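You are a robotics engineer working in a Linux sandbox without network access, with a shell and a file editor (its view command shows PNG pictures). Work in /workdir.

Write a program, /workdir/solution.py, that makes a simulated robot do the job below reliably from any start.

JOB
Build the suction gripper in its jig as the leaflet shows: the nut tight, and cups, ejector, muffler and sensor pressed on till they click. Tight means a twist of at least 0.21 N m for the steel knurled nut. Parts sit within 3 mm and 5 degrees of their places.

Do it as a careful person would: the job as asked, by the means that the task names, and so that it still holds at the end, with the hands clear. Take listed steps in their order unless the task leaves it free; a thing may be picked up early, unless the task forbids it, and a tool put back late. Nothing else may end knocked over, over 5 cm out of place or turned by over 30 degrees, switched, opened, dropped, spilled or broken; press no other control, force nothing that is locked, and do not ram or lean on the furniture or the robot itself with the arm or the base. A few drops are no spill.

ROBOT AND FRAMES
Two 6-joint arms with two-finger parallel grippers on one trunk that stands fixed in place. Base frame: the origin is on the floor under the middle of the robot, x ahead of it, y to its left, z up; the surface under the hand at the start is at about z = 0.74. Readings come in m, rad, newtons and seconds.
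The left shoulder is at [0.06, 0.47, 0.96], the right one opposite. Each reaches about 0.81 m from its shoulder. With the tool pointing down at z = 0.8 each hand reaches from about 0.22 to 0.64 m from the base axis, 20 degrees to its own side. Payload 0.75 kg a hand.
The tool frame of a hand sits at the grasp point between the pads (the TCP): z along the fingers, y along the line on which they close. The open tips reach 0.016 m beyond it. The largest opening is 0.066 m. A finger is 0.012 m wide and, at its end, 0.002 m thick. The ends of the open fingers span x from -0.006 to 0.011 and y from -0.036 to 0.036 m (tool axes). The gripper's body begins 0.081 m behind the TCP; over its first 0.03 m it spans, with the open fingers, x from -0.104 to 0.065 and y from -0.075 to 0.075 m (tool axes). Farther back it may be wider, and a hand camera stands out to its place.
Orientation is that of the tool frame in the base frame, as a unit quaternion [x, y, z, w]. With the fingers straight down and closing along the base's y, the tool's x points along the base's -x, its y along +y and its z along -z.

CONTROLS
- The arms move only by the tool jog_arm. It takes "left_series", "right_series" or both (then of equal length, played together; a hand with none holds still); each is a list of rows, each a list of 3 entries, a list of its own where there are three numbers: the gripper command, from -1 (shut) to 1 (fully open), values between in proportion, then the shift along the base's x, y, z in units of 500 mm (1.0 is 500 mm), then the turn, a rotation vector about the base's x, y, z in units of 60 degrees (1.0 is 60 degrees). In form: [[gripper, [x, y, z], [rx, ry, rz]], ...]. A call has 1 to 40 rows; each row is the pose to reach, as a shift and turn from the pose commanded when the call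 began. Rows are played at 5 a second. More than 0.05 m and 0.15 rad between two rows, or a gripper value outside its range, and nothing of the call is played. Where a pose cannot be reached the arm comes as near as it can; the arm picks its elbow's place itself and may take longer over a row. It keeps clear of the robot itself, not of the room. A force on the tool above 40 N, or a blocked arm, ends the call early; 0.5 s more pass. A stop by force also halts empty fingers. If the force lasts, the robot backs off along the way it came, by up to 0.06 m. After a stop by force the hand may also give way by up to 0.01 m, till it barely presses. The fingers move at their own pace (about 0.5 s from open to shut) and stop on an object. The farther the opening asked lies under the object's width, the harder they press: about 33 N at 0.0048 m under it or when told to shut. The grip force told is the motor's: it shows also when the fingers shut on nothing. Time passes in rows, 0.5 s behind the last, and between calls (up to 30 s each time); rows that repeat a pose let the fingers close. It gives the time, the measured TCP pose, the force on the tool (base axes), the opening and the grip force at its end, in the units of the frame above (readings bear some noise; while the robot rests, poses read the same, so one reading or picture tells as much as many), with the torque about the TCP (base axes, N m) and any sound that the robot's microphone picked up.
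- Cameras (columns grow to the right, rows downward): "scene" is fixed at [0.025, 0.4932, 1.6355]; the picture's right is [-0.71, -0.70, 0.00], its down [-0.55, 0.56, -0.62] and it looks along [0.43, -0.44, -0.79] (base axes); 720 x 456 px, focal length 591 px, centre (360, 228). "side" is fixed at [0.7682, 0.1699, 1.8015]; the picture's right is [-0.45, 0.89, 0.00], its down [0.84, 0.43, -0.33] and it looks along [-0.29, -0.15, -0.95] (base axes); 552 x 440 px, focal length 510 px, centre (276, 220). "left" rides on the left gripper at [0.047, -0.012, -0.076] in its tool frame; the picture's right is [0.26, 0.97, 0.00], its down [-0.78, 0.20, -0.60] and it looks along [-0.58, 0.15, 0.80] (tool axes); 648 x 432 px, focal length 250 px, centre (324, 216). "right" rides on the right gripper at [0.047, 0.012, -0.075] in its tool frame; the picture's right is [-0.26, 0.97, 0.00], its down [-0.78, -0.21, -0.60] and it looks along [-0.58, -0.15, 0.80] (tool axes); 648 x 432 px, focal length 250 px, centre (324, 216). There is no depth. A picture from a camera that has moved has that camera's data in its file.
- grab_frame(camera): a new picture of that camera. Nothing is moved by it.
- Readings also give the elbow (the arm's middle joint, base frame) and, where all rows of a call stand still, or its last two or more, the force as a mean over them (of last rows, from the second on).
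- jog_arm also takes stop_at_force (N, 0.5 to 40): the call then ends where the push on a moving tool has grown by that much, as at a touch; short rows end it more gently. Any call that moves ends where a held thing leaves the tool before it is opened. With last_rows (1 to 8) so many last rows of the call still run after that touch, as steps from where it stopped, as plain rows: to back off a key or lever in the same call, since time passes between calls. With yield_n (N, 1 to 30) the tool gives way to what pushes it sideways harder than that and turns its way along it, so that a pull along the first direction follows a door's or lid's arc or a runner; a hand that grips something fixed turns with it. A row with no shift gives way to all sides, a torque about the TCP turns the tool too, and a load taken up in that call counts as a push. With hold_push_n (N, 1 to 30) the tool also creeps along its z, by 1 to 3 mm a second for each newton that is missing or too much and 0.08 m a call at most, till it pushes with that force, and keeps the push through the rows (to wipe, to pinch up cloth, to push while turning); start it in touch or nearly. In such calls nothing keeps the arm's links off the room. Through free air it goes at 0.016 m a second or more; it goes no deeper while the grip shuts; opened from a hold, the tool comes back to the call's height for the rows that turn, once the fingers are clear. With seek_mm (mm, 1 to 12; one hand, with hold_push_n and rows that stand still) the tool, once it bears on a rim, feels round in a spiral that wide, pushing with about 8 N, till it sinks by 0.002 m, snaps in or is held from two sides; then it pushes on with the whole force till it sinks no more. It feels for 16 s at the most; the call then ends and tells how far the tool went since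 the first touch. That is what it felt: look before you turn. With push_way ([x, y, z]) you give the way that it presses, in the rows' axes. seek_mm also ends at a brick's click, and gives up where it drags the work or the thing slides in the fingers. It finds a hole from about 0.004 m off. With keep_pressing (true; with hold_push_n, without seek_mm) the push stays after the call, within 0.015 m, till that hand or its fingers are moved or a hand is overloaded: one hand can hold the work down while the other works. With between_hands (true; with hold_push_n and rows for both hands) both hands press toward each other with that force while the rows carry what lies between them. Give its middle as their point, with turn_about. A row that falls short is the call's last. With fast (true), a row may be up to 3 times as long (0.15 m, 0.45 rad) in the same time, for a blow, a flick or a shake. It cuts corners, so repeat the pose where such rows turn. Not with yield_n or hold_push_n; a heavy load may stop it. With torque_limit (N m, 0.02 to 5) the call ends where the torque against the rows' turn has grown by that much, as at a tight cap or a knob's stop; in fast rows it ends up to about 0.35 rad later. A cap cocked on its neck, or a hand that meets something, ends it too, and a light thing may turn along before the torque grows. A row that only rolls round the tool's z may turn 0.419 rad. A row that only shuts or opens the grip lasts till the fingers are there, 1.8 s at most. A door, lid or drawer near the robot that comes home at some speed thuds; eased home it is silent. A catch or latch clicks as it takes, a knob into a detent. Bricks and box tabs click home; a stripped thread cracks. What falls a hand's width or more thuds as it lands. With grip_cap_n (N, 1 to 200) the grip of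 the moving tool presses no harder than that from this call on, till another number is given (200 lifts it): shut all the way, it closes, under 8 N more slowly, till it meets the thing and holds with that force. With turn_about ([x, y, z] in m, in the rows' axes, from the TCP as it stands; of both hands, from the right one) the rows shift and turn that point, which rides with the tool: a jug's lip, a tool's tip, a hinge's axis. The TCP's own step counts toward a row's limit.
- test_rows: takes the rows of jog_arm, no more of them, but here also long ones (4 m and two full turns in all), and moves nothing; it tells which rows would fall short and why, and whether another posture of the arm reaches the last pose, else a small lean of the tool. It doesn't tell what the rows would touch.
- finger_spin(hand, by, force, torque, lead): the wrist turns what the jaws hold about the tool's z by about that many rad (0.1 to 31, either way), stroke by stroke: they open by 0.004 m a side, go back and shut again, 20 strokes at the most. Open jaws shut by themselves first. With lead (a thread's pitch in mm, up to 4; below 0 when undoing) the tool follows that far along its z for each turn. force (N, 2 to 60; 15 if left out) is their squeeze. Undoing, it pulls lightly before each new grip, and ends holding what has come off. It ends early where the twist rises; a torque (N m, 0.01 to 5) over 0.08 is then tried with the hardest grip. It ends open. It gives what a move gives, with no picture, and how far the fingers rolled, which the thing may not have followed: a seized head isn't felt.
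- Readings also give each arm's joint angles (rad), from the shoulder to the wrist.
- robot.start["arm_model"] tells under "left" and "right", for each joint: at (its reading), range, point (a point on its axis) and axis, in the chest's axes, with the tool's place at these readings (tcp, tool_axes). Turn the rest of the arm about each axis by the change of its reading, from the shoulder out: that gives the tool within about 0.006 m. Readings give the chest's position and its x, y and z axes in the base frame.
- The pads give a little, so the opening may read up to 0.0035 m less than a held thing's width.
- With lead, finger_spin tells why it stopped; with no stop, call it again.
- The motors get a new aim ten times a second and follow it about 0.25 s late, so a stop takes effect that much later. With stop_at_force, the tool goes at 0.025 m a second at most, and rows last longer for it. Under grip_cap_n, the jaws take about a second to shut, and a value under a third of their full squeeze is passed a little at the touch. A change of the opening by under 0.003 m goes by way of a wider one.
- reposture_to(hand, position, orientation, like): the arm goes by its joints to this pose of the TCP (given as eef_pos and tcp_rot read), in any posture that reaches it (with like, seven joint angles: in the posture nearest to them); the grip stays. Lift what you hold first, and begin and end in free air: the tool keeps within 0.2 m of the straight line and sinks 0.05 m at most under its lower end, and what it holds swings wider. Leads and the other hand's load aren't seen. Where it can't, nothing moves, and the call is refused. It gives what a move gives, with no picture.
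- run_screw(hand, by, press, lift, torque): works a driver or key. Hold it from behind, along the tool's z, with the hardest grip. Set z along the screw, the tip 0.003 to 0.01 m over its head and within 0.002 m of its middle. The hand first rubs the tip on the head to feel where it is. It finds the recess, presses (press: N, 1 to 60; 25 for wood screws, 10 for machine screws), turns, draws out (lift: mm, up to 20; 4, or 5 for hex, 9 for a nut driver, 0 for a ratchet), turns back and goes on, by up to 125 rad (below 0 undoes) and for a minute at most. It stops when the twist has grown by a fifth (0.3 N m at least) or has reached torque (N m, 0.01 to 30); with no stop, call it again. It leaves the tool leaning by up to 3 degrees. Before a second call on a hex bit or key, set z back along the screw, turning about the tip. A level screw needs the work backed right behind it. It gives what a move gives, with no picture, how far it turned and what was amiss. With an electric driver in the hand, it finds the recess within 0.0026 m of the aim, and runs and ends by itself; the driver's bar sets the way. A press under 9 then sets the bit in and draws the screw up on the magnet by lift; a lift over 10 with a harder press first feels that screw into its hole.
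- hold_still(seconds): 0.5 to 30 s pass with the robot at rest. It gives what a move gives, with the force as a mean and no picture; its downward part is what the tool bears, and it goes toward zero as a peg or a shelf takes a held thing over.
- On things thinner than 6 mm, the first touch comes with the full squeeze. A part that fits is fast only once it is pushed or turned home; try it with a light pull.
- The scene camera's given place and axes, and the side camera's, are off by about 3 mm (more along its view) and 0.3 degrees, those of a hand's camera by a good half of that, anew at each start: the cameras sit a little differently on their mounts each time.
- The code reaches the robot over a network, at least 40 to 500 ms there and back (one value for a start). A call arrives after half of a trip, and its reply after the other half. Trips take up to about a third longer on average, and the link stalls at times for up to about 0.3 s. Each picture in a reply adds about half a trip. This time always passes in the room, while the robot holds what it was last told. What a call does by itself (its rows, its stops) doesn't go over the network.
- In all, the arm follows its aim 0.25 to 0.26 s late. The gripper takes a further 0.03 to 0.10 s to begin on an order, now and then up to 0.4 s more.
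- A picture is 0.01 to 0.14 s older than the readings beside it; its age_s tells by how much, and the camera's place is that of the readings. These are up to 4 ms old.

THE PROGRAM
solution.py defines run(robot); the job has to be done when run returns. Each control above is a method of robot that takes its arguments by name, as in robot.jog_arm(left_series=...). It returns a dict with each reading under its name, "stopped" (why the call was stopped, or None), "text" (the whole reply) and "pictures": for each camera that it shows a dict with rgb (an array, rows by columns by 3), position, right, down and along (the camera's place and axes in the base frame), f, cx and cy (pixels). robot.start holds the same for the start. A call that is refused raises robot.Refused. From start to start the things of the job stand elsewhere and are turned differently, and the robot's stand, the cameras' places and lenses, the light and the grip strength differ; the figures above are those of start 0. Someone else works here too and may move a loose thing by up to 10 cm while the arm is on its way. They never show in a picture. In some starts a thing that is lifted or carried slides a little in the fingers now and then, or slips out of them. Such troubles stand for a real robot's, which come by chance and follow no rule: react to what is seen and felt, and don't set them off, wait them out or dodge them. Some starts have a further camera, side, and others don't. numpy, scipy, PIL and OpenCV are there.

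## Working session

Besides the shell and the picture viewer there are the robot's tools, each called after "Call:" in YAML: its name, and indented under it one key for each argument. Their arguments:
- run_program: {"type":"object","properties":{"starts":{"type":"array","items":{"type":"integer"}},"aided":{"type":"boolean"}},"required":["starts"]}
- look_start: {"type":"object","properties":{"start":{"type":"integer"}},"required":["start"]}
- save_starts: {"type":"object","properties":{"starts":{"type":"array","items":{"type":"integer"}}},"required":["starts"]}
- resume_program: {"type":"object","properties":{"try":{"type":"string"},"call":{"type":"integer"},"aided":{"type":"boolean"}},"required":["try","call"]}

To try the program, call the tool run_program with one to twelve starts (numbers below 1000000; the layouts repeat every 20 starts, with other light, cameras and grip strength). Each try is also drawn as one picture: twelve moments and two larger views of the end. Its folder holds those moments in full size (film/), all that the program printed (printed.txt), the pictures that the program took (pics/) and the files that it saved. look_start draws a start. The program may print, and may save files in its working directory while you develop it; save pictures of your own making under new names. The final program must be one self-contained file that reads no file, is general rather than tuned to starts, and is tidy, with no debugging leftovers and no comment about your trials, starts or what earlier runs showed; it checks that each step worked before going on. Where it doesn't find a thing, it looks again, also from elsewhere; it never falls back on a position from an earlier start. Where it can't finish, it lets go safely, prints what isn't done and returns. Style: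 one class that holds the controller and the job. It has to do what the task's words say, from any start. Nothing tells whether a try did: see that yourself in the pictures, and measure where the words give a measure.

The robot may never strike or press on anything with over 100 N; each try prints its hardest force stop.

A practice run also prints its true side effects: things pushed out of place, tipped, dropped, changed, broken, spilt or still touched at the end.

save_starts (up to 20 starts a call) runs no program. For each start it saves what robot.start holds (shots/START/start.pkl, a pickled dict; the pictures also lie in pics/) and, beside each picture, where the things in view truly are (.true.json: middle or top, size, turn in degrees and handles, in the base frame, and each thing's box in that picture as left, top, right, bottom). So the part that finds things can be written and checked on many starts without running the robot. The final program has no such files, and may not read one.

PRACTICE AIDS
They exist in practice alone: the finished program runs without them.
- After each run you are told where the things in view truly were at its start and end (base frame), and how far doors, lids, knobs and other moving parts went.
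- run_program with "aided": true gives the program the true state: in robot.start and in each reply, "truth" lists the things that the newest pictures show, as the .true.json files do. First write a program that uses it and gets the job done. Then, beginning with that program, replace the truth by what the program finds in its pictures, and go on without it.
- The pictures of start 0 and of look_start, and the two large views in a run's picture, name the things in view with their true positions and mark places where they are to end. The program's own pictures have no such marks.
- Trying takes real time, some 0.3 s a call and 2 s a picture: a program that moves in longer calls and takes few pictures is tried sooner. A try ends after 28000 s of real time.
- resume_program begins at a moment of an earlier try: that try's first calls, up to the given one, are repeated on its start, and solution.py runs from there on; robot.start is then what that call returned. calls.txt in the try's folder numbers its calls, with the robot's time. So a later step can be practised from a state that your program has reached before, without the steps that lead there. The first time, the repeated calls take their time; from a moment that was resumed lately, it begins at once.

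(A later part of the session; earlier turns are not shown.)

```bash
cd /workdir && sed -n 1,330p src/f_builder.py
```

```text
# ---------------------------------------------------------------- the job

def handling(width, grip, entries, weight=0.0, holes=((0, 0),)):
    """Where a part is held and how wide it is there, the heights above its seat at which it meets a guide (mm), its
    weight where that counts (N), and the places that have to find their guides."""
    return SimpleNamespace(width=width * MM, grip=np.array(grip) * MM, entries=np.array(entries) * MM, weight=weight,
                           holes=np.array([(x, y, 0) for x, y in holes]) * MM)


def twins(T, period, step=15 * DEG):
    """The poses that are as good as this one for a part that looks alike each period of a turn (0: at any turn)."""
    return [T @ upright((0, 0, 0), yaw) for yaw in np.arange(0, FULL_TURN - 0.01, period or step)]


def grasps_of(part):
    """Poses of the hand in a part's axes."""
    how = HANDLING[part.name]
    jaws = fingers(how.width + 0.014)
    headings = {0: [0], FULL_TURN: [0, np.pi]}.get(part.period, np.arange(0, 360, 15) * DEG)
    return [SimpleNamespace(hand=hand_pose(how.grip, heading, tilt), width=how.width, jaws=jaws)
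            for tilt in np.arange(10, 51, 4) * DEG for heading in headings]


FULL_TURN = 2 * np.pi
HANDLING = {
    "flange": handling(40, (0, 0, 26), [5.8], 1.3),
    "stem": handling(16, (0, 0, 17), [7.2]),
    "frame": handling(28, (-35, -90, 6), [42, 22], 2.7, STEM_PLACES),
    "nut": handling(31.4, (0, 0, 10), [14], 0.8),
    "ejector": handling(24, (0, 0, 16), [7]),
    "sensor": handling(25, (0, 0, 15), [7]),
    "muffler": handling(15.6, (0, 0, 19), [10]),
    "sleeve": handling(17.8, (0, 0, 13), [34]),
    "cup": handling(30, (0, 0, 23), [13]),
}
HANDOVER_COST = 4
CLICKING = ("ejector", "sensor", "muffler", "cup")
LOOKS_ALIKE = {"flange": 0, "nut": 0, "stem": 0, "sleeve": 0, "cup": 0, "muffler": 0, "holder": np.pi / 2}
SKINS = {name: skin(shape) for name, shape in SHAPES.items()}
BENCH = ((0.27, 0.76), (-0.56, 0.58))
LOOKOUTS = [(0.53, 0.02), (0.55, 0.33), (0.43, -0.2), (0.61, -0.22), (0.53, -0.38), (0.42, 0.2), (0.64, 0.2),
            (0.42, 0.45), (0.65, 0.45), (0.4, -0.4), (0.66, -0.42), (0.38, 0.0)]
FULL_OPENING = 0.066
SCATTER = np.array([0.6, 1.8, 1.2, 1.5, 1.5, 2]) * 1e-3


class GripperBuilder:
    """Steers the two arms by their cameras and builds the gripper."""

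    def __init__(self, robot):
        self.robot = robot
        self.things = []
        self.views = {}
        self.jig = None
        self.left, self.right = self.arms = [self.new_arm(side) for side in ("left", "right")]
        self.take_readings(robot.start)
        for arm in self.arms:
            arm.aim = self.aim_for(arm, arm.q)

    def new_arm(self, side):
        hand, start = body([], np.eye(4), name="hand"), self.robot.start
        return SimpleNamespace(side=side, shoulder=SHOULDERS[side] + start["chest position"], hand=hand,
                               told_mount=inverse(read_pose(start, side)) @ told_pose(start["pictures"][side]),
                               camera=body([], camera_mount(side), parent=hand), bulk=hand_body(side), load=None,
                               errors=np.zeros(len(ERROR_SPREAD)), doubt=np.diag(ERROR_SPREAD ** 2), q=None, aim=None,
                               last_look=None, opening=None, jaws=FULL_OPENING, parked=False, sure=False)

    def other(self, arm):
        return self.right if arm is self.left else self.left

    # ------------------------------------------------------------ moving

    def take_readings(self, reply):
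        self.reply = reply
        for arm in self.arms:
            roll = reply[f"{arm.side}_joint angles"][4] * JOINT_SIGNS[arm.side][3]
            self.note_pose(arm, read_pose(reply, arm.side), roll)
            opening = reply[f"{arm.side}_opening"]
            if arm.opening is None or abs(opening - arm.opening) > 0.25 * MM:
                arm.opening, arm.hand.shape = opening, fingers(opening)

    def note_pose(self, arm, T, roll):
        arm.q = arm_joints(shifted(T, -arm.shoulder), roll)
        arm.hand.T = true_pose(arm, arm.q)

    def jog(self, arm, aims):
        """Plays joint aims as rows. Tells whether all of them were played."""
        arm.parked = False
        steps = [arm.aim]
        for aim in aims:
            step = twist_between(arm_pose(steps[-1]), arm_pose(aim))
            count = int(max(np.linalg.norm(step[:3]) / 0.04, np.linalg.norm(step[3:]) / 0.12)) + 1
            steps += list(np.linspace(steps[-1], aim, count + 1)[1:])
        for first in range(1, len(steps), 40):
            start, rows = arm_pose(arm.aim), []
            for T in map(arm_pose, steps[first:first + 40]):
                rows.append([float(2 * arm.jaws / FULL_OPENING - 1), ((T[:3, 3] - start[:3, 3]) / 0.5).tolist(),
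                             (rotation_vector(T[:3, :3] @ start[:3, :3].T) / (60 * DEG)).tolist()])
            self.take_readings(self.robot.jog_arm(**{f"{arm.side}_series": rows}))
            arm.aim = steps[first:first + 40][-1]
            if self.reply["stopped"] or "out of reach" in self.reply["text"] or "short by" in self.reply["text"]:
                arm.aim, arm.sure = self.aim_for(arm, arm.q), False
                return False
        return True

    def set_jaws(self, arm, opening):
        arm.jaws = float(np.clip(opening, 0, FULL_OPENING))
        self.jog(arm, [arm.aim] * 3)

    def give(self, arm, q, point):
        """How far the joints yield to each newton that pulls a point of the hand down."""
        return -arm_pose(q)[2, :3] @ slopes_of(lambda q: arm_pose(q) @ pose(point), q)[:3] / STIFFNESS

    def aim_for(self, arm, q, way=0.0):
        """The aim under which the joints rest at q, or come to it while they move one way or the other."""
        sag = sag_of(q)
        if arm.load and HANDLING[arm.load.name].weight:
            sag = sag + HANDLING[arm.load.name].weight * self.give(arm, q, arm.load.T[:3, 3])
        return q - sag + way * drag_of(sag)

    def relax(self, arm):
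        """Takes the strain off the joints, so that they stay where they are."""
        self.jog(arm, np.linspace(arm.aim, self.aim_for(arm, arm.q), 3)[1:])

    def glide(self, arm, goal, pitch=0.02, relax=True):
        """Goes straight to a pose."""
        start, path = arm.hand.T, [arm.q]
        turn = rotation_vector(start[:3, :3].T @ goal[:3, :3])
        count = int(max(np.linalg.norm(goal[:3, 3] - start[:3, 3]) / pitch, np.linalg.norm(turn) / 0.1)) + 1
        for share in np.arange(1, count + 1) / count:
            T = shifted(start @ twist_pose(np.r_[0, 0, 0, share * turn]), share * (goal[:3, 3] - start[:3, 3]))
            path.append(joints_for(arm, T, path[-1][3]))
        return self.follow(arm, path, relax)

    def follow(self, arm, path, relax=True):
        """Goes along a path of joint angles, with each joint's aim leading it by its friction."""
        aims, way, turned_at = [], np.zeros(6), path[0]
        for q, ahead in zip(path, path[1:] + path[-1:]):
            way = np.where(np.abs(ahead - turned_at) > 0.0005, np.sign(ahead - turned_at), way)
            turned_at = np.where(way * (ahead - turned_at) > 0, ahead, turned_at)
            aims.append(self.aim_for(arm, q, way))
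        ending = np.linspace(aims[-1], self.aim_for(arm, path[-1]), 3) if relax else aims[-1:]
        return self.jog(arm, [(arm.aim + aims[0]) / 2, *aims, *ending])

    def nudge(self, arm, goal, points):
        """One small correction that brings points of the hand to their places, by the few joints that do it best."""
        def error(q):
            T = true_pose(arm, q)
            shifts = (moved(T, points) - moved(goal, points)) / (np.array([0.5, 0.5, 1.3]) * MM * len(points) ** 0.5)
            return np.r_[shifts.ravel(), twist_between(goal, T)[3:] / (0.9 * DEG)]

        miss = -error(arm.q)
        J = np.array([error(arm.q + 1e-5 * step) + miss for step in np.eye(6)]).T / 1e-5
        choices = []
        for code in range(1, 64):
            used = np.array([code >> k & 1 for k in range(6)], bool)
            step = np.zeros(6)
            step[used] = np.linalg.solve(J[:, used].T @ J[:, used] + np.eye(used.sum()) / 0.05 ** 2, J[:, used].T @ miss)
            choices.append((np.sum((miss - J @ step) ** 2) + np.sum((J * SCATTER)[:, used] ** 2), step))
        step = min(choices, key=lambda choice: choice[0])[1]
        return self.follow(arm, [arm.q, arm.q + step / 2, arm.q + step])

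    def reached(self, arm, goal, points, beside, above):
        offsets = moved(arm.hand.T, points) - moved(goal, points)
        return np.hypot(*offsets.T[:2]).max() < beside and np.abs(offsets[:, 2]).max() < above

    def settle(self, arm, goal, points, beside, above=1.5 * MM):
        for _ in range(5):
            if self.reached(arm, goal, points, beside, above):
                return
            self.nudge(arm, goal, points)

    def regain_aim(self, arm):
        """Orders the arm's pose outright, in free air: rows only count from an aim, and a stop changes that."""
        aim = self.aim_for(arm, arm.q)
        T = shifted(arm_pose(aim), arm.shoulder)
        try:
            self.take_readings(self.robot.reposture_to(
                hand=arm.side, position=T[:3, 3].tolist(), like=np.insert(aim * JOINT_SIGNS[arm.side], 2, 0).tolist(),
                orientation=Rotation.from_matrix(T[:3, :3]).as_quat().tolist()))
        except self.robot.Refused:
            return
        arm.aim, arm.sure = aim, not self.reply["stopped"]

    def travel(self, arm, goal):
        """Goes to a pose, as high as it takes to pass over everything."""
        cloud = self.obstacles(arm.load)
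        start = arm.hand.T
        for level in min(start[2, 3], goal[2, 3]) + np.arange(0, 0.25, 0.015):
            ends = [self.within_reach(arm, shifted(T, max(0, level - T[2, 3]) * UP)) for T in (start, goal)]
            path = np.linspace(joints_for(arm, ends[0], arm.q[3]), joints_for(arm, ends[1]), 14)
            if all(min(self.gaps(arm, true_pose(arm, q), cloud)) > 0.02 for q in path):
                break
        if level > start[2, 3] + 2 * MM:
            self.glide(arm, ends[0], relax=False)
        if not arm.sure:
            self.regain_aim(arm)
        count = int(max(np.abs(path[-1] - path[0]) / [0.05, 0.06, 0.08, 0.12, 0.12, 0.12])) + 2
        self.follow(arm, list(np.linspace(arm.q, path[-1], count)))
        if level > goal[2, 3] + 2 * MM:
            self.glide(arm, goal)

    def within_reach(self, arm, T):
        wrist = wrist_place(from_shoulder(arm, T))
        excess = np.hypot(wrist[0], wrist[1]) - np.sqrt(0.594 ** 2 - wrist[2] ** 2)
        return shifted(T, -max(0, excess) * unit(wrist * [1, 1, 0]))

    def heading_to(self, arm, point):
        return np.arctan2(point[1] - arm.shoulder[1], point[0] - arm.shoulder[0])

    def park(self, arm):
        if not arm.parked:
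            self.travel(arm, hand_pose(np.array([0.36, 0.92 * arm.shoulder[1], TABLE + 0.2]), 0, 0))
            arm.parked = True

    # ------------------------------------------------------------ planning

    def obstacles(self, *left_out):
        clouds = [moved(placed(b), SKINS[b.name]) for b in self.things if not any(rides_on(b, o) for o in left_out)]
        return np.vstack(clouds + [np.zeros((0, 3))])

    def gaps(self, arm, T, cloud, jaws=None):
        """The room round the fingers with their load, and round the rest of the hand."""
        cloud = cloud[np.sum((cloud - moved(T, [0, 0, -0.05])) ** 2, axis=1) < 0.26 ** 2]
        tips = gap_to(jaws or arm.hand.shape, T, cloud)
        if arm.load and not jaws:
            tips = min(tips, gap_to(arm.load.shape, T @ arm.load.T, cloud))
        corners = moved(from_shoulder(arm, T), np.vstack([part.corners for part in arm.bulk]))
        platform = np.maximum(corners[:, 0] - 0.16, corners[:, 2] + 0.125).min()
        return tips, min(gap_to(arm.bulk, T, cloud), platform - 0.01)

    def strain(self, arm, T, cloud, jaws, limit=np.inf):
        """A cost of working at a pose and of coming up to it: tilt, tight reach, a straight wrist, little room."""
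        poses = [backed_off(T, distance) for distance in (0, 0.02, 0.05)]
        reach = max(np.linalg.norm(wrist_place(from_shoulder(arm, there))) - 0.002 * k for k, there in enumerate(poses))
        cost = (max(0, reach - 0.565) / 0.018) ** 2 + (np.arccos(-T[2, 2]) / (35 * DEG)) ** 2
        if reach > 0.592 or cost > limit:
            return np.inf
        joints = np.array([joints_for(arm, there) for there in poses])
        cost += (max(0, 0.35 - joints[:, 4].min()) / 0.15) ** 2 + joints[0, 3] ** 2 + 0.5 * joints[0, 5] ** 2
        if np.any(joints < JOINT_RANGE[0]) or np.any(joints > JOINT_RANGE[1]) or joints[:, 4].min() < 0.1 or cost > limit:
            return np.inf
        tips, bulk = np.min([self.gaps(arm, there, cloud, jaws) for there in poses], axis=0)
        if tips < 0.5 * MM or bulk < 2.5 * MM:
            return np.inf
        return cost + (max(0, 0.016 - bulk) / 0.005) ** 2 + (max(0, 0.004 - tips) / 0.002) ** 2

    def easiest(self, arm, poses, grasp, cloud, limit=np.inf):
        """Of some poses of a part, the one that suits a grasp best, and its cost."""
        best = (np.inf, None)
        for T in poses:
            cost = self.strain(arm, T @ grasp.hand, cloud, grasp.jaws, min(limit, best[0]))
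            best = (cost, T) if cost < best[0] else best
        return best

    def plan(self, arm, part, start, goals):
        """The easiest way for an arm to take a part from a pose to one of some others."""
        cloud, best = self.obstacles(part), SimpleNamespace(cost=np.inf)
        for grasp in grasps_of(part):
            first, here = self.easiest(arm, twins(start, part.period) if part.period == 0 else [start], grasp, cloud,
                                       best.cost)
            if first < best.cost:
                second, there = self.easiest(arm, goals, grasp, cloud, best.cost - first)
                if first + second < best.cost:
                    best = SimpleNamespace(cost=first + second, arm=arm, grasp=grasp, start=here, goal=there)
        return best

    def route(self, part, seats):
        """The first move on the easiest way to a seat: straight there, or to where the other hand can take over."""
        start = placed(part)
        best = min((self.plan(arm, part, start, seats) for arm in self.arms), key=lambda plan: plan.cost)
        best.final = True
        if best.cost > HANDOVER_COST + 2:
            spot = self.free_spot(part)
            for rest in [spot] if part.period == 0 else twins(spot, 0, 30 * DEG):
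                rests = twins(rest, 0) if part.period == 0 else [rest]
                first = min((self.plan(arm, part, start, rests) for arm in self.arms), key=lambda plan: plan.cost)
                if first.cost + HANDOVER_COST < best.cost:
                    first.cost += HANDOVER_COST + min(self.plan(arm, part, rest, seats).cost for arm in self.arms)
                    first.final = False
                    best = min(best, first, key=lambda plan: plan.cost)
        if not np.isfinite(best.cost):
            raise RuntimeError(f"no hand can bring the {part.name} to its place")
        return best

    def free_spot(self, part):
        """A place on the table that both hands reach, with room round it."""
        cloud = self.obstacles(part)
        spots = np.array([(x, y, TABLE) for x in np.arange(0.33, 0.44, 0.01) for y in np.arange(-0.1, 0.11, 0.01)])
        room = np.array([np.hypot(*(cloud - spot).T[:2]).min() for spot in spots])
        return pose(spots[np.argmax(np.minimum(room, 0.075) - 0.3 * np.hypot(spots[:, 0] - 0.38, spots[:, 1]))])

    # ------------------------------------------------------------ seeing

    def picture(self, arm):
        picture = self.robot.grab_frame(camera=arm.side)["pictures"][arm.side]
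        self.note_pose(arm, told_pose(picture) @ inverse(arm.told_mount), arm.q[3])
        return make_view(picture, arm.camera)

    def family(self, thing):
        return [thing] + [b for b in self.things if b is not thing and rides_on(b, thing)]

    def calibrate_camera(self, arm):
        """Finds how the camera sits on the hand from where it sees the fingertips."""
        sightings = []
        for opening in (0.036, FULL_OPENING):
            self.set_jaws(arm, opening)
            view = self.picture(arm)
            sightings.append((view, finger_edges(view, arm.hand, arm.opening)))
        arm.camera.cov = spread(2, 0.17)
        refine(sightings, [arm.camera], [arm.camera.T], (5, 5, 4, 3, 2, 1.5, 1, 0.8, 0.7, 0.7))

    def look(self, arm, *things, view=None):
        """Corrects the poses of the hand and of these things by a picture. Tells whether it shows all of them."""
        view, hand = view or self.picture(arm), arm.hand
        J = self.doubt_hand(arm)
        expected, scene = hand.T, self.things + [hand]
        for thing in things:
            thing.T = thing.prior
        anchors = [b for b in self.things if rides_on(b, self.jig) and not any(rides_on(b, t) for t in things)]
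        anchored = bool(anchors) and visible_edges(view, anchors, scene).weight.sum() > 25
        if anchored and align(view, anchors, [hand], scene) < 0.35:
            hand.T, anchored = expected, False
        steady = anchored
        for thing in things:
            loose = not steady and not rides_on(thing, hand)
            before = hand.T
            align(view, self.family(thing), [thing] + [hand] * loose, scene)
```

```bash
cd /workdir && sed -n 330,640p src/f_builder.py
```

```text
            align(view, self.family(thing), [thing] + [hand] * loose, scene)
            thing.seen = self.evidence(view, thing, scene) > 0.33
            steady |= loose and thing.seen
            if not thing.seen:
                thing.T, hand.T = thing.prior, before
        seen = [thing for thing in things if thing.seen]
        shown = (anchors if anchored else []) + [b for b in self.things if any(rides_on(b, thing) for thing in seen)]
        if shown:
            for _ in range(2):
                view.edges = visible_edges(view, shown, scene)
                cov = refine([(view, view.edges)], [hand] + seen, [expected] + [b.prior for b in seen], (1, 0.7, 0.7))
            gain = arm.doubt @ J.T @ np.linalg.inv(hand.cov)
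            arm.errors = arm.errors + gain @ twist_between(expected, hand.T)
            arm.doubt = arm.doubt - gain @ (hand.cov - cov[:6, :6]) @ gain.T
            hand.T = true_pose(arm, arm.q)
        for thing in seen:
            if thing.parent is None:
                thing.prior = thing.T
        view.anchored = anchored
        self.view = view
        return len(seen) == len(things)

    def doubt_hand(self, arm):
        """Lets what was learned at the last look fade with the way gone since, and gives the hand its covariance."""
        fade = np.ones(len(ERROR_SPREAD))
        if arm.last_look is not None:
            fade[PASSING] = np.exp(-np.linalg.norm(arm.q - arm.last_look) - 0.02)
        arm.errors, arm.last_look = arm.errors * fade, arm.q
        arm.doubt = arm.doubt * np.outer(fade, fade) + np.diag(ERROR_SPREAD ** 2 * (1 - fade ** 2))
        J = slopes_of(lambda errors: true_pose(arm, arm.q, errors), arm.errors)
        arm.hand.T, arm.hand.cov = true_pose(arm, arm.q), J @ arm.doubt @ J.T
        return J

    def evidence(self, view, thing, scene):
        """From 0 to 1, how well a picture bears out the edges and the colours of a thing where it is thought to be."""
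        bodies = self.family(thing)
        edges = visible_edges(view, bodies, scene)
        if edges.weight.sum() < 3:
            return 0.0
        _, pixels, normals, _ = edge_pixels(view, edges)
        offset, strength = nearest_edges(view, edges, pixels, normals, np.full(len(pixels), 1.3))
        edges.match = strength ** 2 / (strength ** 2 + 0.035 ** 2) * np.exp(-0.5 * (offset / 0.9) ** 2)
        colours, thing.shown = resemblance(view, bodies, scene)
        thing.marks = (support(edges)[0], colours)
        return support(edges)[0] * colours ** 0.5

    def overlook(self, arm, spot, turn=0.0, tilt=12 * DEG, distance=0.31):
        """Goes to where the camera has a spot of the table in plain view."""
        self.park(self.other(arm))
        spot = np.array([spot[0], spot[1], TABLE])
        axes = hand_pose(spot, self.heading_to(arm, spot) + turn, tilt)[:3, :3]
        eye = spot - distance * axes @ np.array([-0.29, 0, 0.957])
        arm.jaws = FULL_OPENING
        self.travel(arm, self.within_reach(arm, pose(eye - axes @ arm.camera.T[:3, 3], axes)))

    def view_of(self, spot):
        """A picture of a spot of the table; it is taken once and then kept."""
        if spot not in self.views:
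            arm = self.left if spot[1] > -0.02 else self.right
            self.overlook(arm, spot)
            view = self.picture(arm)
            self.look(arm, view=view)
            view.hand = body(arm.hand.shape, arm.hand.T, arm.hand.cov)
            view.camera = body([], arm.camera.T, parent=view.hand)
            self.views[spot] = view
        return self.views[spot]

    def match(self, view, thing, levels, area):
        """The best pose for a thing in a picture, and its merit."""
        bodies, period = self.family(thing), LOOKS_ALIKE.get(thing.name, FULL_TURN)
        known = [b for b in self.things if not rides_on(b, thing)] + [view.hand]
        rests, hand_pose_before = [pose(level * UP) for level in levels], view.hand.T
        free = [thing] + [view.hand] * (self.jig is None)
        results = [(0.0, thing.T)]
        for T in likely_poses(view, bodies, rests, period, area, covered(view, known)):
            thing.T, thing.cov = T, resting_spread(T, 5, 5 if period else 0.1)
            align(view, bodies, free, known)
            results.append((self.evidence(view, thing, known) * min(1, thing.shown + 0.3), thing.T))
            view.hand.T = hand_pose_before
        return max(results, key=lambda result: result[0])

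    def find(self, thing, near, levels=(TABLE,)):
        """Searches the bench for a thing, from a point outward, till it is plainly seen."""
        best = (0.0, None)
        for spot in sorted(LOOKOUTS, key=lambda spot: np.hypot(spot[0] - near[0], spot[1] - near[1])):
            best = max(best, self.match(self.view_of(spot), thing, levels, BENCH), key=lambda result: result[0])
            if best[0] > 0.55:
                break
        if best[0] < 0.4:
            raise RuntimeError(f"the {thing.name} was not found")
        self.leave(thing, best[1], 5)

    def leave(self, thing, T, doubt_mm):
        """Notes that a thing rests loose at a pose."""
        thing.parent, thing.T, thing.prior = None, T, T
        thing.cov = resting_spread(T, doubt_mm, doubt_mm if LOOKS_ALIKE.get(thing.name, 1) else 0.1)

    def attach(self, thing, parent, T, cov):
        thing.parent, thing.T, thing.prior, thing.cov = parent, T, T, cov

    def add(self, name, parent=None, at=(0, 0, 0)):
        thing = body(SHAPES[name], np.eye(4), name=name)
        thing.period = LOOKS_ALIKE.get(name, FULL_TURN)
        self.attach(thing, parent, pose(np.array(at) * MM), spread([0.6, 0.6, 0.15], 0.2))
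        self.things.append(thing)
        return thing

    def survey(self):
        for arm in self.arms:
            self.park(arm)
            self.calibrate_camera(arm)
        self.view_of(LOOKOUTS[0])
        jig = self.add("jig")
        self.find(jig, LOOKOUTS[0])
        self.jig, self.views = jig, {}
        jig.T = upright(np.r_[jig.T[:2, 3], TABLE], yaw_of(jig.T))
        for arm in self.arms:
            for turn, tilt, distance in ((0, 12, 0.3), (-35, 25, 0.22), (35, 25, 0.22)):
                self.overlook(arm, jig.T[:3, 3], turn * DEG, tilt * DEG, distance)
                self.look(arm)
        for name, near, level in (("frame", 3, 0.014), ("flange", 2, 0), ("holder", 4, 0), ("ejector", 2, 0),
                                  ("sensor", 4, 0), ("nut", 2, 0), ("tray", 1, 0)):
            self.view_of(LOOKOUTS[near])
            thing = self.add(name)
            if name == "holder":
                self.add("muffler", thing, (0, 0, 14))
            if name == "tray":
                for kind, x in (("stem", 60), ("sleeve", 0), ("cup", -60)):
                    for y in TRAY_COLUMNS:
                        self.add(kind, thing, (x, y, 8))
            self.find(thing, LOOKOUTS[near], (TABLE + level,))
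        self.views = {}

    def named(self, name):
        return [thing for thing in self.things if thing.name == name]

    # ------------------------------------------------------------ handling

    def look_at(self, arm, part):
        """Looks at a resting part, together with what it stands in."""
        chain = [part.parent, part] if part.parent not in (None, self.jig) else [part]
        return self.look(arm, *chain)

    def pick(self, part, plan):
        """Takes a part up. Tells whether the hand has it."""
        arm, grasp = plan.arm, plan.grasp
        self.park(self.other(arm))
        self.turn_over(part, inverse(placed(part)) @ plan.start)

        def hand():
            return placed(part) @ grasp.hand

        arm.jaws = FULL_OPENING
        self.travel(arm, backed_off(hand(), 0.075))
        if not self.look_at(arm, part):
            return False
        arm.jaws = min(FULL_OPENING, grasp.width + 0.014)
        self.glide(arm, backed_off(hand(), 0.022))
        if not self.look_at(arm, part):
            return False
        self.settle(arm, backed_off(hand(), 0.022), [GRIP_POINT], 2 * MM, 3 * MM)
        self.glide(arm, shifted(hand(), 0.5 * MM * UP), 0.005)
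        self.look_at(arm, part)
        self.settle(arm, hand(), [GRIP_POINT], 1.2 * MM, 1.2 * MM)
        self.set_jaws(arm, 0)
        if abs(arm.opening - grasp.width + 0.001) > 0.004:
            self.set_jaws(arm, grasp.width + 0.014)
            self.glide(arm, backed_off(arm.hand.T, 0.05))
            return False
        part.cov = resting_spread(placed(part), 1.2, 3 if part.period == FULL_TURN else 0.1)
        self.look_at(arm, part)
        self.attach(part, arm.hand, inverse(arm.hand.T) @ placed(part), spread(0.6, [1, 1.5, 0.7]))
        arm.load, arm.grasp = part, grasp
        self.glide(arm, shifted(arm.hand.T, 0.025 * UP), 0.008)
        return True

    def let_go(self, arm, parent, T, cov):
        part, arm.load = arm.load, None
        self.relax(arm)
        self.set_jaws(arm, arm.grasp.width + 0.012)
        self.attach(part, parent, T, cov)
        self.glide(arm, backed_off(arm.hand.T, 0.05), 0.012)

    def set_down(self, arm, goal):
        """Stands the load on the table."""
        part = arm.load
        self.travel(arm, backed_off(goal @ inverse(part.T), 0.03))
        self.look(arm, part)
        self.glide(arm, shifted(goal, 5 * MM * UP) @ inverse(part.T), 0.01)
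        self.lower(arm, shifted(goal, -3 * MM * UP))
        T = upright(np.r_[placed(part)[:2, 3], goal[2, 3]], yaw_of(placed(part)))
        self.let_go(arm, None, T, resting_spread(T, 2, 2 if part.period == FULL_TURN else 0.1))
        self.look(arm, part)
        self.leave(part, part.T, 4)

    def lower(self, arm, goal, pitch=2.5 * MM):
        """Brings the load slowly down toward a pose; tells how far above that it has stayed."""
        self.glide(arm, goal @ inverse(arm.load.T), pitch, relax=False)
        return placed(arm.load)[2, 3] - goal[2, 3]

    def thread(self, arm, home, guides, entry):
        """Brings the load over a rim that it meets at some height above its seat, home(). Tells whether it went in."""
        part = arm.load
        holes = HANDLING[part.name].holes
        slack = 0.8 * MM + 0.004 * np.abs(holes).max()

        def over(height):
            return shifted(home(), (entry + height) * UP)

        for _ in range(6):
            self.glide(arm, over(4 * MM) @ inverse(part.T), 0.005)
            for _ in range(4):
                self.look(arm, *guides, part)
                hover, points = over(3 * MM) @ inverse(part.T), moved(part.T, holes)
                if self.reached(arm, hover, points, slack, 2 * MM):
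                    break
                self.settle(arm, hover, points, 0.8 * slack)
            depth = min(entry, 10 * MM)
            if self.lower(arm, over(-depth - 3 * MM)) < 3 * MM + 0.4 * depth:
                return True
        return False

    def insert(self, arm, home, guides=()):
        """Threads the load into its guides and lowers it to its seat. Tells whether it got there."""
        entries = HANDLING[arm.load.name].entries
        self.travel(arm, backed_off(shifted(home(), entries[0] * UP) @ inverse(arm.load.T), 0.04))
        self.look(arm, *guides, arm.load)
        if not all(self.thread(arm, home, guides, entry) for entry in entries):
            return False
        return entries[-1] <= 10 * MM or self.lower(arm, shifted(home(), -3 * MM * UP)) < 7 * MM

    def press(self, arm, forces):
        """Pushes the load straight down with these forces in turn. Tells whether it clicked."""
        give = self.give(arm, arm.q, arm.load.T[:3, 3])
        way = np.sign(give) * (np.abs(give * STIFFNESS) > 0.25)
        for force in forces:
            aim = self.aim_for(arm, arm.q, way) + force * give
            whole = self.jog(arm, [*np.linspace(arm.aim, aim, 4)[1:], aim])
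            if "click" in self.reply["text"]:
                return True
            if not whole:
                break
        return False

    def read_boss(self, arm):
        """Holds the flange up to the other hand's camera to see how its boss, hidden from above, is turned."""
        flange, viewer = arm.load, self.other(arm)
        spot = np.array([0.47, 0.08 * arm.shoulder[1], TABLE + 0.16])
        heading = self.heading_to(viewer, spot)
        axes = hand_pose(spot, heading, 34 * DEG)[:3, :3]
        eye = spot - 0.2 * np.array([np.cos(heading), np.sin(heading), 0.12])
        yaws, merits = np.arange(0, 90, 2) * DEG, 0
        for turn in np.array([0, 20, 40]) * DEG * -np.sign(arm.shoulder[1]):
            self.travel(arm, upright(spot, self.heading_to(arm, spot) + turn) @ inverse(flange.T))
            if turn == 0:
                self.travel(viewer, pose(eye - axes @ viewer.camera.T[:3, 3], axes))
            merits += boss_merits(self.picture(viewer), flange, [arm.hand, viewer.hand], yaws)
        self.park(viewer)
        merits = merits + 0.6 * (np.roll(merits, 1) + np.roll(merits, -1))
        self.turn_over(flange, upright((0, 0, 0), yaws[merits.argmax()]))
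        flange.period = np.pi / 2

    def turn_over(self, part, twin):
        """Gives a part other axes of its own, without changing where it is."""
        turn = np.kron(np.eye(2), twin[:3, :3])
        part.T, part.prior, part.cov = part.T @ twin, part.prior @ twin, turn.T @ part.cov @ turn

    def best_seat(self, arm, seats):
        """The seat that the hand can best bring its load to as it holds it now."""
        grasp = SimpleNamespace(hand=inverse(arm.load.T), jaws=arm.grasp.jaws)
        return self.easiest(arm, seats, grasp, self.obstacles(arm.load))

    def fetch(self, part, seat):
        """Gets a part into a hand that can bring it to its seat. Gives that hand, and the seat turned to suit it."""
        for _ in range(6):
            plan = self.route(part, twins(seat, part.period))
            arm = plan.arm
            if not self.pick(part, plan):
                raise RuntimeError("pick failed")
            rest = placed(part)
            if part.name == "flange" and part.period == 0:
                self.read_boss(arm)
            cost, turned_seat = self.best_seat(arm, twins(seat, part.period))
            if cost < (HANDOVER_COST + 6 if part.name == "flange" or not plan.final else np.inf):
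                return arm, turned_seat
            goals = twins(self.free_spot(part), 0) if plan.final else [plan.goal]
            self.set_down(arm, self.best_seat(arm, goals)[1] if part.name == "flange" else plan.goal)

    def fit(self, part, base, at, guides=()):
        """Puts a part on its seat, which lies at a place in the axes of another thing."""
        local = pose(np.array(at) * MM)
        arm, seat = self.fetch(part, placed(base) @ local)
        local = inverse(placed(base)) @ seat
        if not self.insert(arm, lambda: placed(base) @ local, guides):
            raise RuntimeError("insert failed")
        if part.name in CLICKING:
            self.press(arm, (5, 8, 11, 14, 17, 20, 23, 26))
        self.let_go(arm, base, local, spread([0.7, 0.7, 3], [1, 1, 2 if part.period else 0.1]))
        self.look(arm, part)
        self.attach(part, base, part.T, spread(0.5, [1, 1, 0.1]))
```

```bash
cd /workdir && cat exp5.py tools/devtail.py tools/build.py tools/dev.py tools/mont.py tools/truthw.py; ls runs/017_start12 | head -30; ls runs/016_start12 | grep cp_
```

```text
def job(b):
    todo=getattr(b,'todo',0)
    def step(k,f):
        if todo<=k<STOP: f(); b.todo=k+1; b.checkpoint(f'{k}')
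    one=lambda n:b.named(n)[0]
    def loose(n): return [p for p in b.named(n) if not rides_on(p,b.jig)][0]
    step(0,b.survey)
    step(1,lambda:b.fit(one('flange'),b.jig,(0,0,10)))
    for k,at in enumerate(STEM_PLACES): step(2+k,lambda:b.fit(loose('stem'),b.jig,(*at,22)))
    step(6,lambda:b.fit(one('frame'),b.jig,(0,0,42)))
    for a in b.arms: b.park(a)
STOP=99
import pickle, time, traceback, os
np.set_printoptions(linewidth=200, suppress=True, precision=2)
U6 = np.array([MM] * 3 + [DEG] * 3)
RESUME = None
LOGF = open('log.txt', 'w')
def say(*a):
    print(*a, file=LOGF, flush=True)
def overlay(view, edges, zoom=1.5):
    im = cv2.resize(np.clip(view.image * min(2.0, 110 / view.image.mean()), 0, 255).astype(np.uint8)[..., ::-1], None, fx=zoom, fy=zoom, interpolation=cv2.INTER_CUBIC)
    if edges is not None and len(edges.points):
        px = edge_pixels(view, edges)[1]; m = getattr(edges, 'match', np.zeros(len(px)))
        for p, k in zip(px, m):
            cv2.circle(im, tuple(((p + 0.5) * zoom * 16 - 8).astype(int)), 8, (0, 255, 0) if k > 0.4 else (0, 0, 255), -1, cv2.LINE_AA, 4)
    return im[::-1, ::-1]
class Spy:
    def __init__(s, robot):
        s.r = robot; s.start = robot.start; s.Refused = robot.Refused; s.n = 0; s.truth = robot.start.get('truth'); s.pic = None
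    def __getattr__(s, name):
        def call(**kw):
            s.n += 1
            try: r = getattr(s.r, name)(**kw)
            except s.Refused as e:
                say(s.n, name, 'REFUSED', e); raise
            if r.get('truth'): s.truth = r['truth']
            if name == 'grab_frame': s.pic = list(r['pictures'].values())[0]
            else:
                odd = [l for l in r['text'].split('\n') if not l.startswith(('left_', 'right_', 'chest', 'clock', 'left joints', 'right joints', 'truth'))]
                if odd or r['stopped']: say('   #', s.n, name, r['stopped'], odd)
            return r
        return call
class Dev(GripperBuilder):
    def __init__(s, robot):
        s.moves = []; s.looks = []
        if RESUME:
            st = pickle.load(open(RESUME, 'rb')); s.__dict__.update(st['state']); s.robot = Spy(robot); s.robot.n = st['n']; s.moves = []; s.looks = []
        else: super().__init__(Spy(robot))
    def state(s): return {k: v for k, v in s.__dict__.items() if k not in ('robot', 'moves', 'looks', 'view', 'reply', 'views')} | dict(views={})
    def checkpoint(s, tag):
        s.take_readings(s.robot.hold_still(seconds=0.5))
        pickle.dump(dict(state=s.state(), n=s.robot.n), open(f'cp_{s.robot.n}.pkl', 'wb')); say('=== checkpoint', tag, s.robot.n, 'clock', s.reply['clock'], 'cpu', round(time.process_time()))
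    def rec(s, kind, arm, q0, extra):
        s.moves.append((s.robot.n, kind, arm.side, q0, arm.q.copy(), arm.aim.copy(), extra, s.reply.get(arm.side + '_force'), s.reply.get(arm.side + '_moment'), arm.load.name if arm.load else None, s.reply['clock']))
    def jog(s, arm, aims):
        q0, a0 = arm.q, arm.aim; ok = super().jog(arm, aims); s.rec('jog', arm, q0, np.array([a0] + list(aims))); return ok
    def travel(s, arm, goal):
        super().travel(arm, goal); say(s.robot.n, 'travel', arm.side, 'tcp', arm.hand.T[:3, 3] * 1e3, 'q', arm.q, 'miss', (arm.hand.T[:3, 3] - goal[:3, 3]) * 1e3, 't', s.reply['clock'])
    def glide(s, arm, goal, *a, **k):
        d = goal[:3, 3] - arm.hand.T[:3, 3]; ok = super().glide(arm, goal, *a, **k)
        say(s.robot.n, 'glide', arm.side, 'by', d * 1e3, 'miss', (arm.hand.T[:3, 3] - goal[:3, 3]) * 1e3, 'qerr', ((arm.q - joints_for(arm, goal, arm.q[3])) * 1e3).round(0), 'F', s.reply[arm.side + '_force']); return ok
    def nudge(s, arm, goal, point):
        m = lambda: np.r_[(moved(arm.hand.T, point) - moved(goal, point)).mean(0) * 1e3, (rotation_vector(arm.hand.T[:3, :3] @ goal[:3, :3].T) / DEG)[:3 * (len(point) > 1)]]
        a, q0 = m(), arm.q; ok = super().nudge(arm, goal, point)
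        say(s.robot.n, 'nudge', a, '->', m(), 'want', ((arm.aim - s.aim_for(arm, q0)) * 1e3).round(0), 'got', ((arm.q - q0) * 1e3).round(0)); return ok
    def set_jaws(s, arm, o):
        super().set_jaws(arm, o); say(s.robot.n, 'jaws', round(o * 1e3, 1), '->', round(arm.opening * 1e3, 1), 'force', s.reply[arm.side + '_grasp_force'])
    def calibrate_camera(s, arm):
        super().calibrate_camera(arm); say('mount', arm.side, (arm.camera.T[:3, 3] - camera_mount(arm.side)[:3, 3]) * 1e3)
    def true_of(s, thing):
        T = placed(thing); best = None
        for t in s.robot.truth or []:
            if t['name'].split()[-1] == thing.name:
                c = moved(T, [-.006 * (thing.name == 'ejector'), 0, t['size'][2] / 2 - .01 * (thing.name == 'muffler')]); d = np.array(t['centre']) - c
                if best is None or np.linalg.norm(d) < np.linalg.norm(best[0]): best = (d, t)
        return '' if best is None else f"true {np.array(best[1]['centre']) * 1e3} yaw {best[1]['yaw'] + 90} tilt {best[1]['tilt']} d {best[0] * 1e3}"
    def look(s, arm, *things, view=None):
        view = view or s.picture(arm); T0 = arm.hand.T; pri = [t.prior for t in things]
        pre = pickle.dumps(dict(state=s.state(), side=arm.side, things=[[k for k, b in enumerate(s.things) if b is t][0] for t in things], pic=s.robot.pic)) if KEEP else None
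        if pre: open(f'pre_{s.robot.n}.pkl', 'wb').write(pre)
        ok = super().look(arm, *things, view=view); e = getattr(view, 'edges', None)
        say(s.robot.n, 'look', arm.side, 'anch' if view.anchored else '', 'hand', twist_between(T0, arm.hand.T) / U6, 'sup %.2f' % support(e)[0] if e is not None and hasattr(e, 'match') else '')
        for t, p in zip(things, pri):
            say('      ', t.name, 'ok' if t.seen else 'NOT SEEN', np.array(getattr(t, 'marks', 0)), 'v%.1f' % getattr(t, 'shown', 0), 'moved', twist_between(p, t.T) / U6, 'at', placed(t)[:3, 3] * 1e3, s.true_of(t))
        s.looks.append((s.robot.n, arm.side, arm.q.copy(), arm.hand.T.copy(), view.anchored, arm.load.name if arm.load else None))
        cv2.imwrite(f'o_{s.robot.n:04d}.jpg', overlay(view, e), [1, 88]); return ok
    def match(s, view, thing, *a):
        r = super().match(view, thing, *a); say(s.robot.n, 'match', thing.name, round(r[0], 2), r[1][:3, 3] * 1e3, round(yaw_of(r[1]) / DEG)); return r
    def route(s, part, *a):
        t = time.process_time(); p = super().route(part, *a); H = [T @ p.grasp.hand for T in (p.start, p.goal)]
        say('route', p.arm.side, part.name, round(p.cost, 1), 'final' if p.final else 'relay', 'tilt', np.array([np.arccos(-h[2, 2]) for h in H]) / DEG, 'heading', np.array([np.arctan2(-h[0, 1], h[1, 1]) for h in H]) / DEG, 'to', p.goal[:3, 3] * 1e3, 'cpu', round(time.process_time() - t, 1)); return p
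    def press(s, arm, forces):
        for f in forces:
            ok = super().press(arm, [f]); say(s.robot.n, 'press', f, ok, 'part', placed(arm.load)[:3, 3] * 1e3, 'F', s.reply[arm.side + '_force'], 'open', arm.opening * 1e3)
            if ok or s.reply['stopped']: return ok
        return False
    def read_boss(s, arm):
        super().read_boss(arm); say('boss yaw in jig', (yaw_of(placed(arm.load)) - yaw_of(s.jig.T)) / DEG % 90, s.true_of(arm.load))
KEEP = True
def run(robot):
    b = Dev(robot)
    try: job(b)
    except Exception: say(traceback.format_exc()); print(traceback.format_exc()[-200:])
    pickle.dump(dict(moves=b.moves, looks=b.looks), open('rec.pkl', 'wb'))
    say('end', b.robot.n, 'cpu', round(time.process_time())); print('calls', b.robot.n)
import sys,glob
src=''.join(open(f).read() for f in sorted(glob.glob('/workdir/src/[a-z]_*.py')))
if len(sys.argv)>1:
    src+='\n\n'+open('/workdir/tools/devtail.py').read()+'\n'+open(sys.argv[1]).read()
    for a in sys.argv[2:]: src+='\n'+a+'\n'
compile(src,'solution.py','exec'); open('/workdir/solution.py','w').write(src); print(len(src.splitlines()),'lines')
import sys,pickle,json,glob
sys.path.insert(0,'/workdir/tools')
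from mont import mont
from plot import plot
for _f in sorted(glob.glob('/workdir/src/[a-e]_*.py')): exec(compile(open(_f).read(),_f,'exec'))
np.set_printoptions(linewidth=200,suppress=True,precision=3)
def cam_pose(c):
    R=np.array([c['right'],c['down'],c['along']],float).T; u,_,v=np.linalg.svd(R); return pose(c['position'],u@v)
def overlay(view,edges,zoom=2,crop=None,flip=True):
    im=cv2.resize(np.clip(view.image*min(2.0,110/view.image.mean()),0,255).astype(np.uint8)[...,::-1],None,fx=zoom,fy=zoom,interpolation=cv2.INTER_CUBIC)
    for e in (edges if isinstance(edges,list) else [edges]):
        if len(e.points)==0: continue
        px=edge_pixels(view,e)[1]; m=getattr(e,'match',np.zeros(len(px)))
        for p,k,s in zip(px,m,e.signed):
            cv2.circle(im,tuple(((p+0.5)*zoom*16-8).astype(int)),12 if zoom>2 else 9,(0,255,0) if k>0.4 else ((0,0,255) if s else (255,0,255)),-1,cv2.LINE_AA,4)
    if crop is not None:
        (x,y),w,h=crop; x0=int(np.clip(x-w/2,0,view.image.shape[1]-w));y0=int(np.clip(y-h/2,0,view.image.shape[0]-h))
        im=im[int(y0*zoom):int((y0+h)*zoom),int(x0*zoom):int((x0+w)*zoom)]
    return im[::-1,::-1] if flip else im
import sys,pickle,numpy as np,cv2
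def mont(ims,cols,labels=None):
    h=max(i.shape[0] for i in ims); w=max(i.shape[1] for i in ims)
    rows=(len(ims)+cols-1)//cols
    out=np.zeros((rows*h,cols*w,3),np.uint8)
    for k,i in enumerate(ims):
        i=np.ascontiguousarray(i).copy()
        if labels: cv2.putText(i,str(labels[k]),(4,16),0,0.55,(0,255,255),2)
        out[k//cols*h:k//cols*h+i.shape[0],k%cols*w:k%cols*w+i.shape[1]]=i
    return out
def truth_world(s):
    T={}
    for f in glob.glob(f'shots/{s}/pics/*.true.json'):
        for t in json.load(open(f))['things']: T[t['name'],tuple(t['centre'])]=t
    W=[body(SHAPES['jig'],upright([.535,.03,.74]),name='jig')]; P={'stem':[],'cup':[],'sleeve':[]}
    for (n,c),t in T.items():
        k=n.split()[-1]; yaw=(t['yaw']+90)*DEG; p=np.array([c[0],c[1],t['foot_top_z'][0]])
        if k=='ejector': p+=rot_z(yaw)@[.006,0,0]
        if k in SHAPES: W.append(body(SHAPES[k],upright(p,yaw),name=k))
        if k in P: P[k].append(p); ty=yaw
    c=np.mean(P['sleeve'],0) if len(P['sleeve'])==4 else np.mean(P['cup'],0)+rot_z(ty)@[.06,0,0]
    W.append(body(SHAPES['tray'],upright([c[0],c[1],.74],ty),name='tray'))
    return W
calls.txt
film
film.png
log.txt
o_0210.jpg
o_0212.jpg
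o_0215.jpg
o_0219.jpg
o_0223.jpg
o_0225.jpg
o_0231.jpg
o_0237.jpg
o_0243.jpg
o_0251.jpg
o_0257.jpg
o_0263.jpg
o_0269.jpg
o_0277.jpg
o_0283.jpg
o_0289.jpg
o_0295.jpg
o_0303.jpg
o_0309.jpg
o_0315.jpg
o_0321.jpg
o_0329.jpg
o_0335.jpg
o_0341.jpg
o_0347.jpg
o_0355.jpg
cp_124.pkl
cp_155.pkl
cp_181.pkl
cp_206.pkl
cp_243.pkl
cp_38.pkl
cp_71.pkl
```

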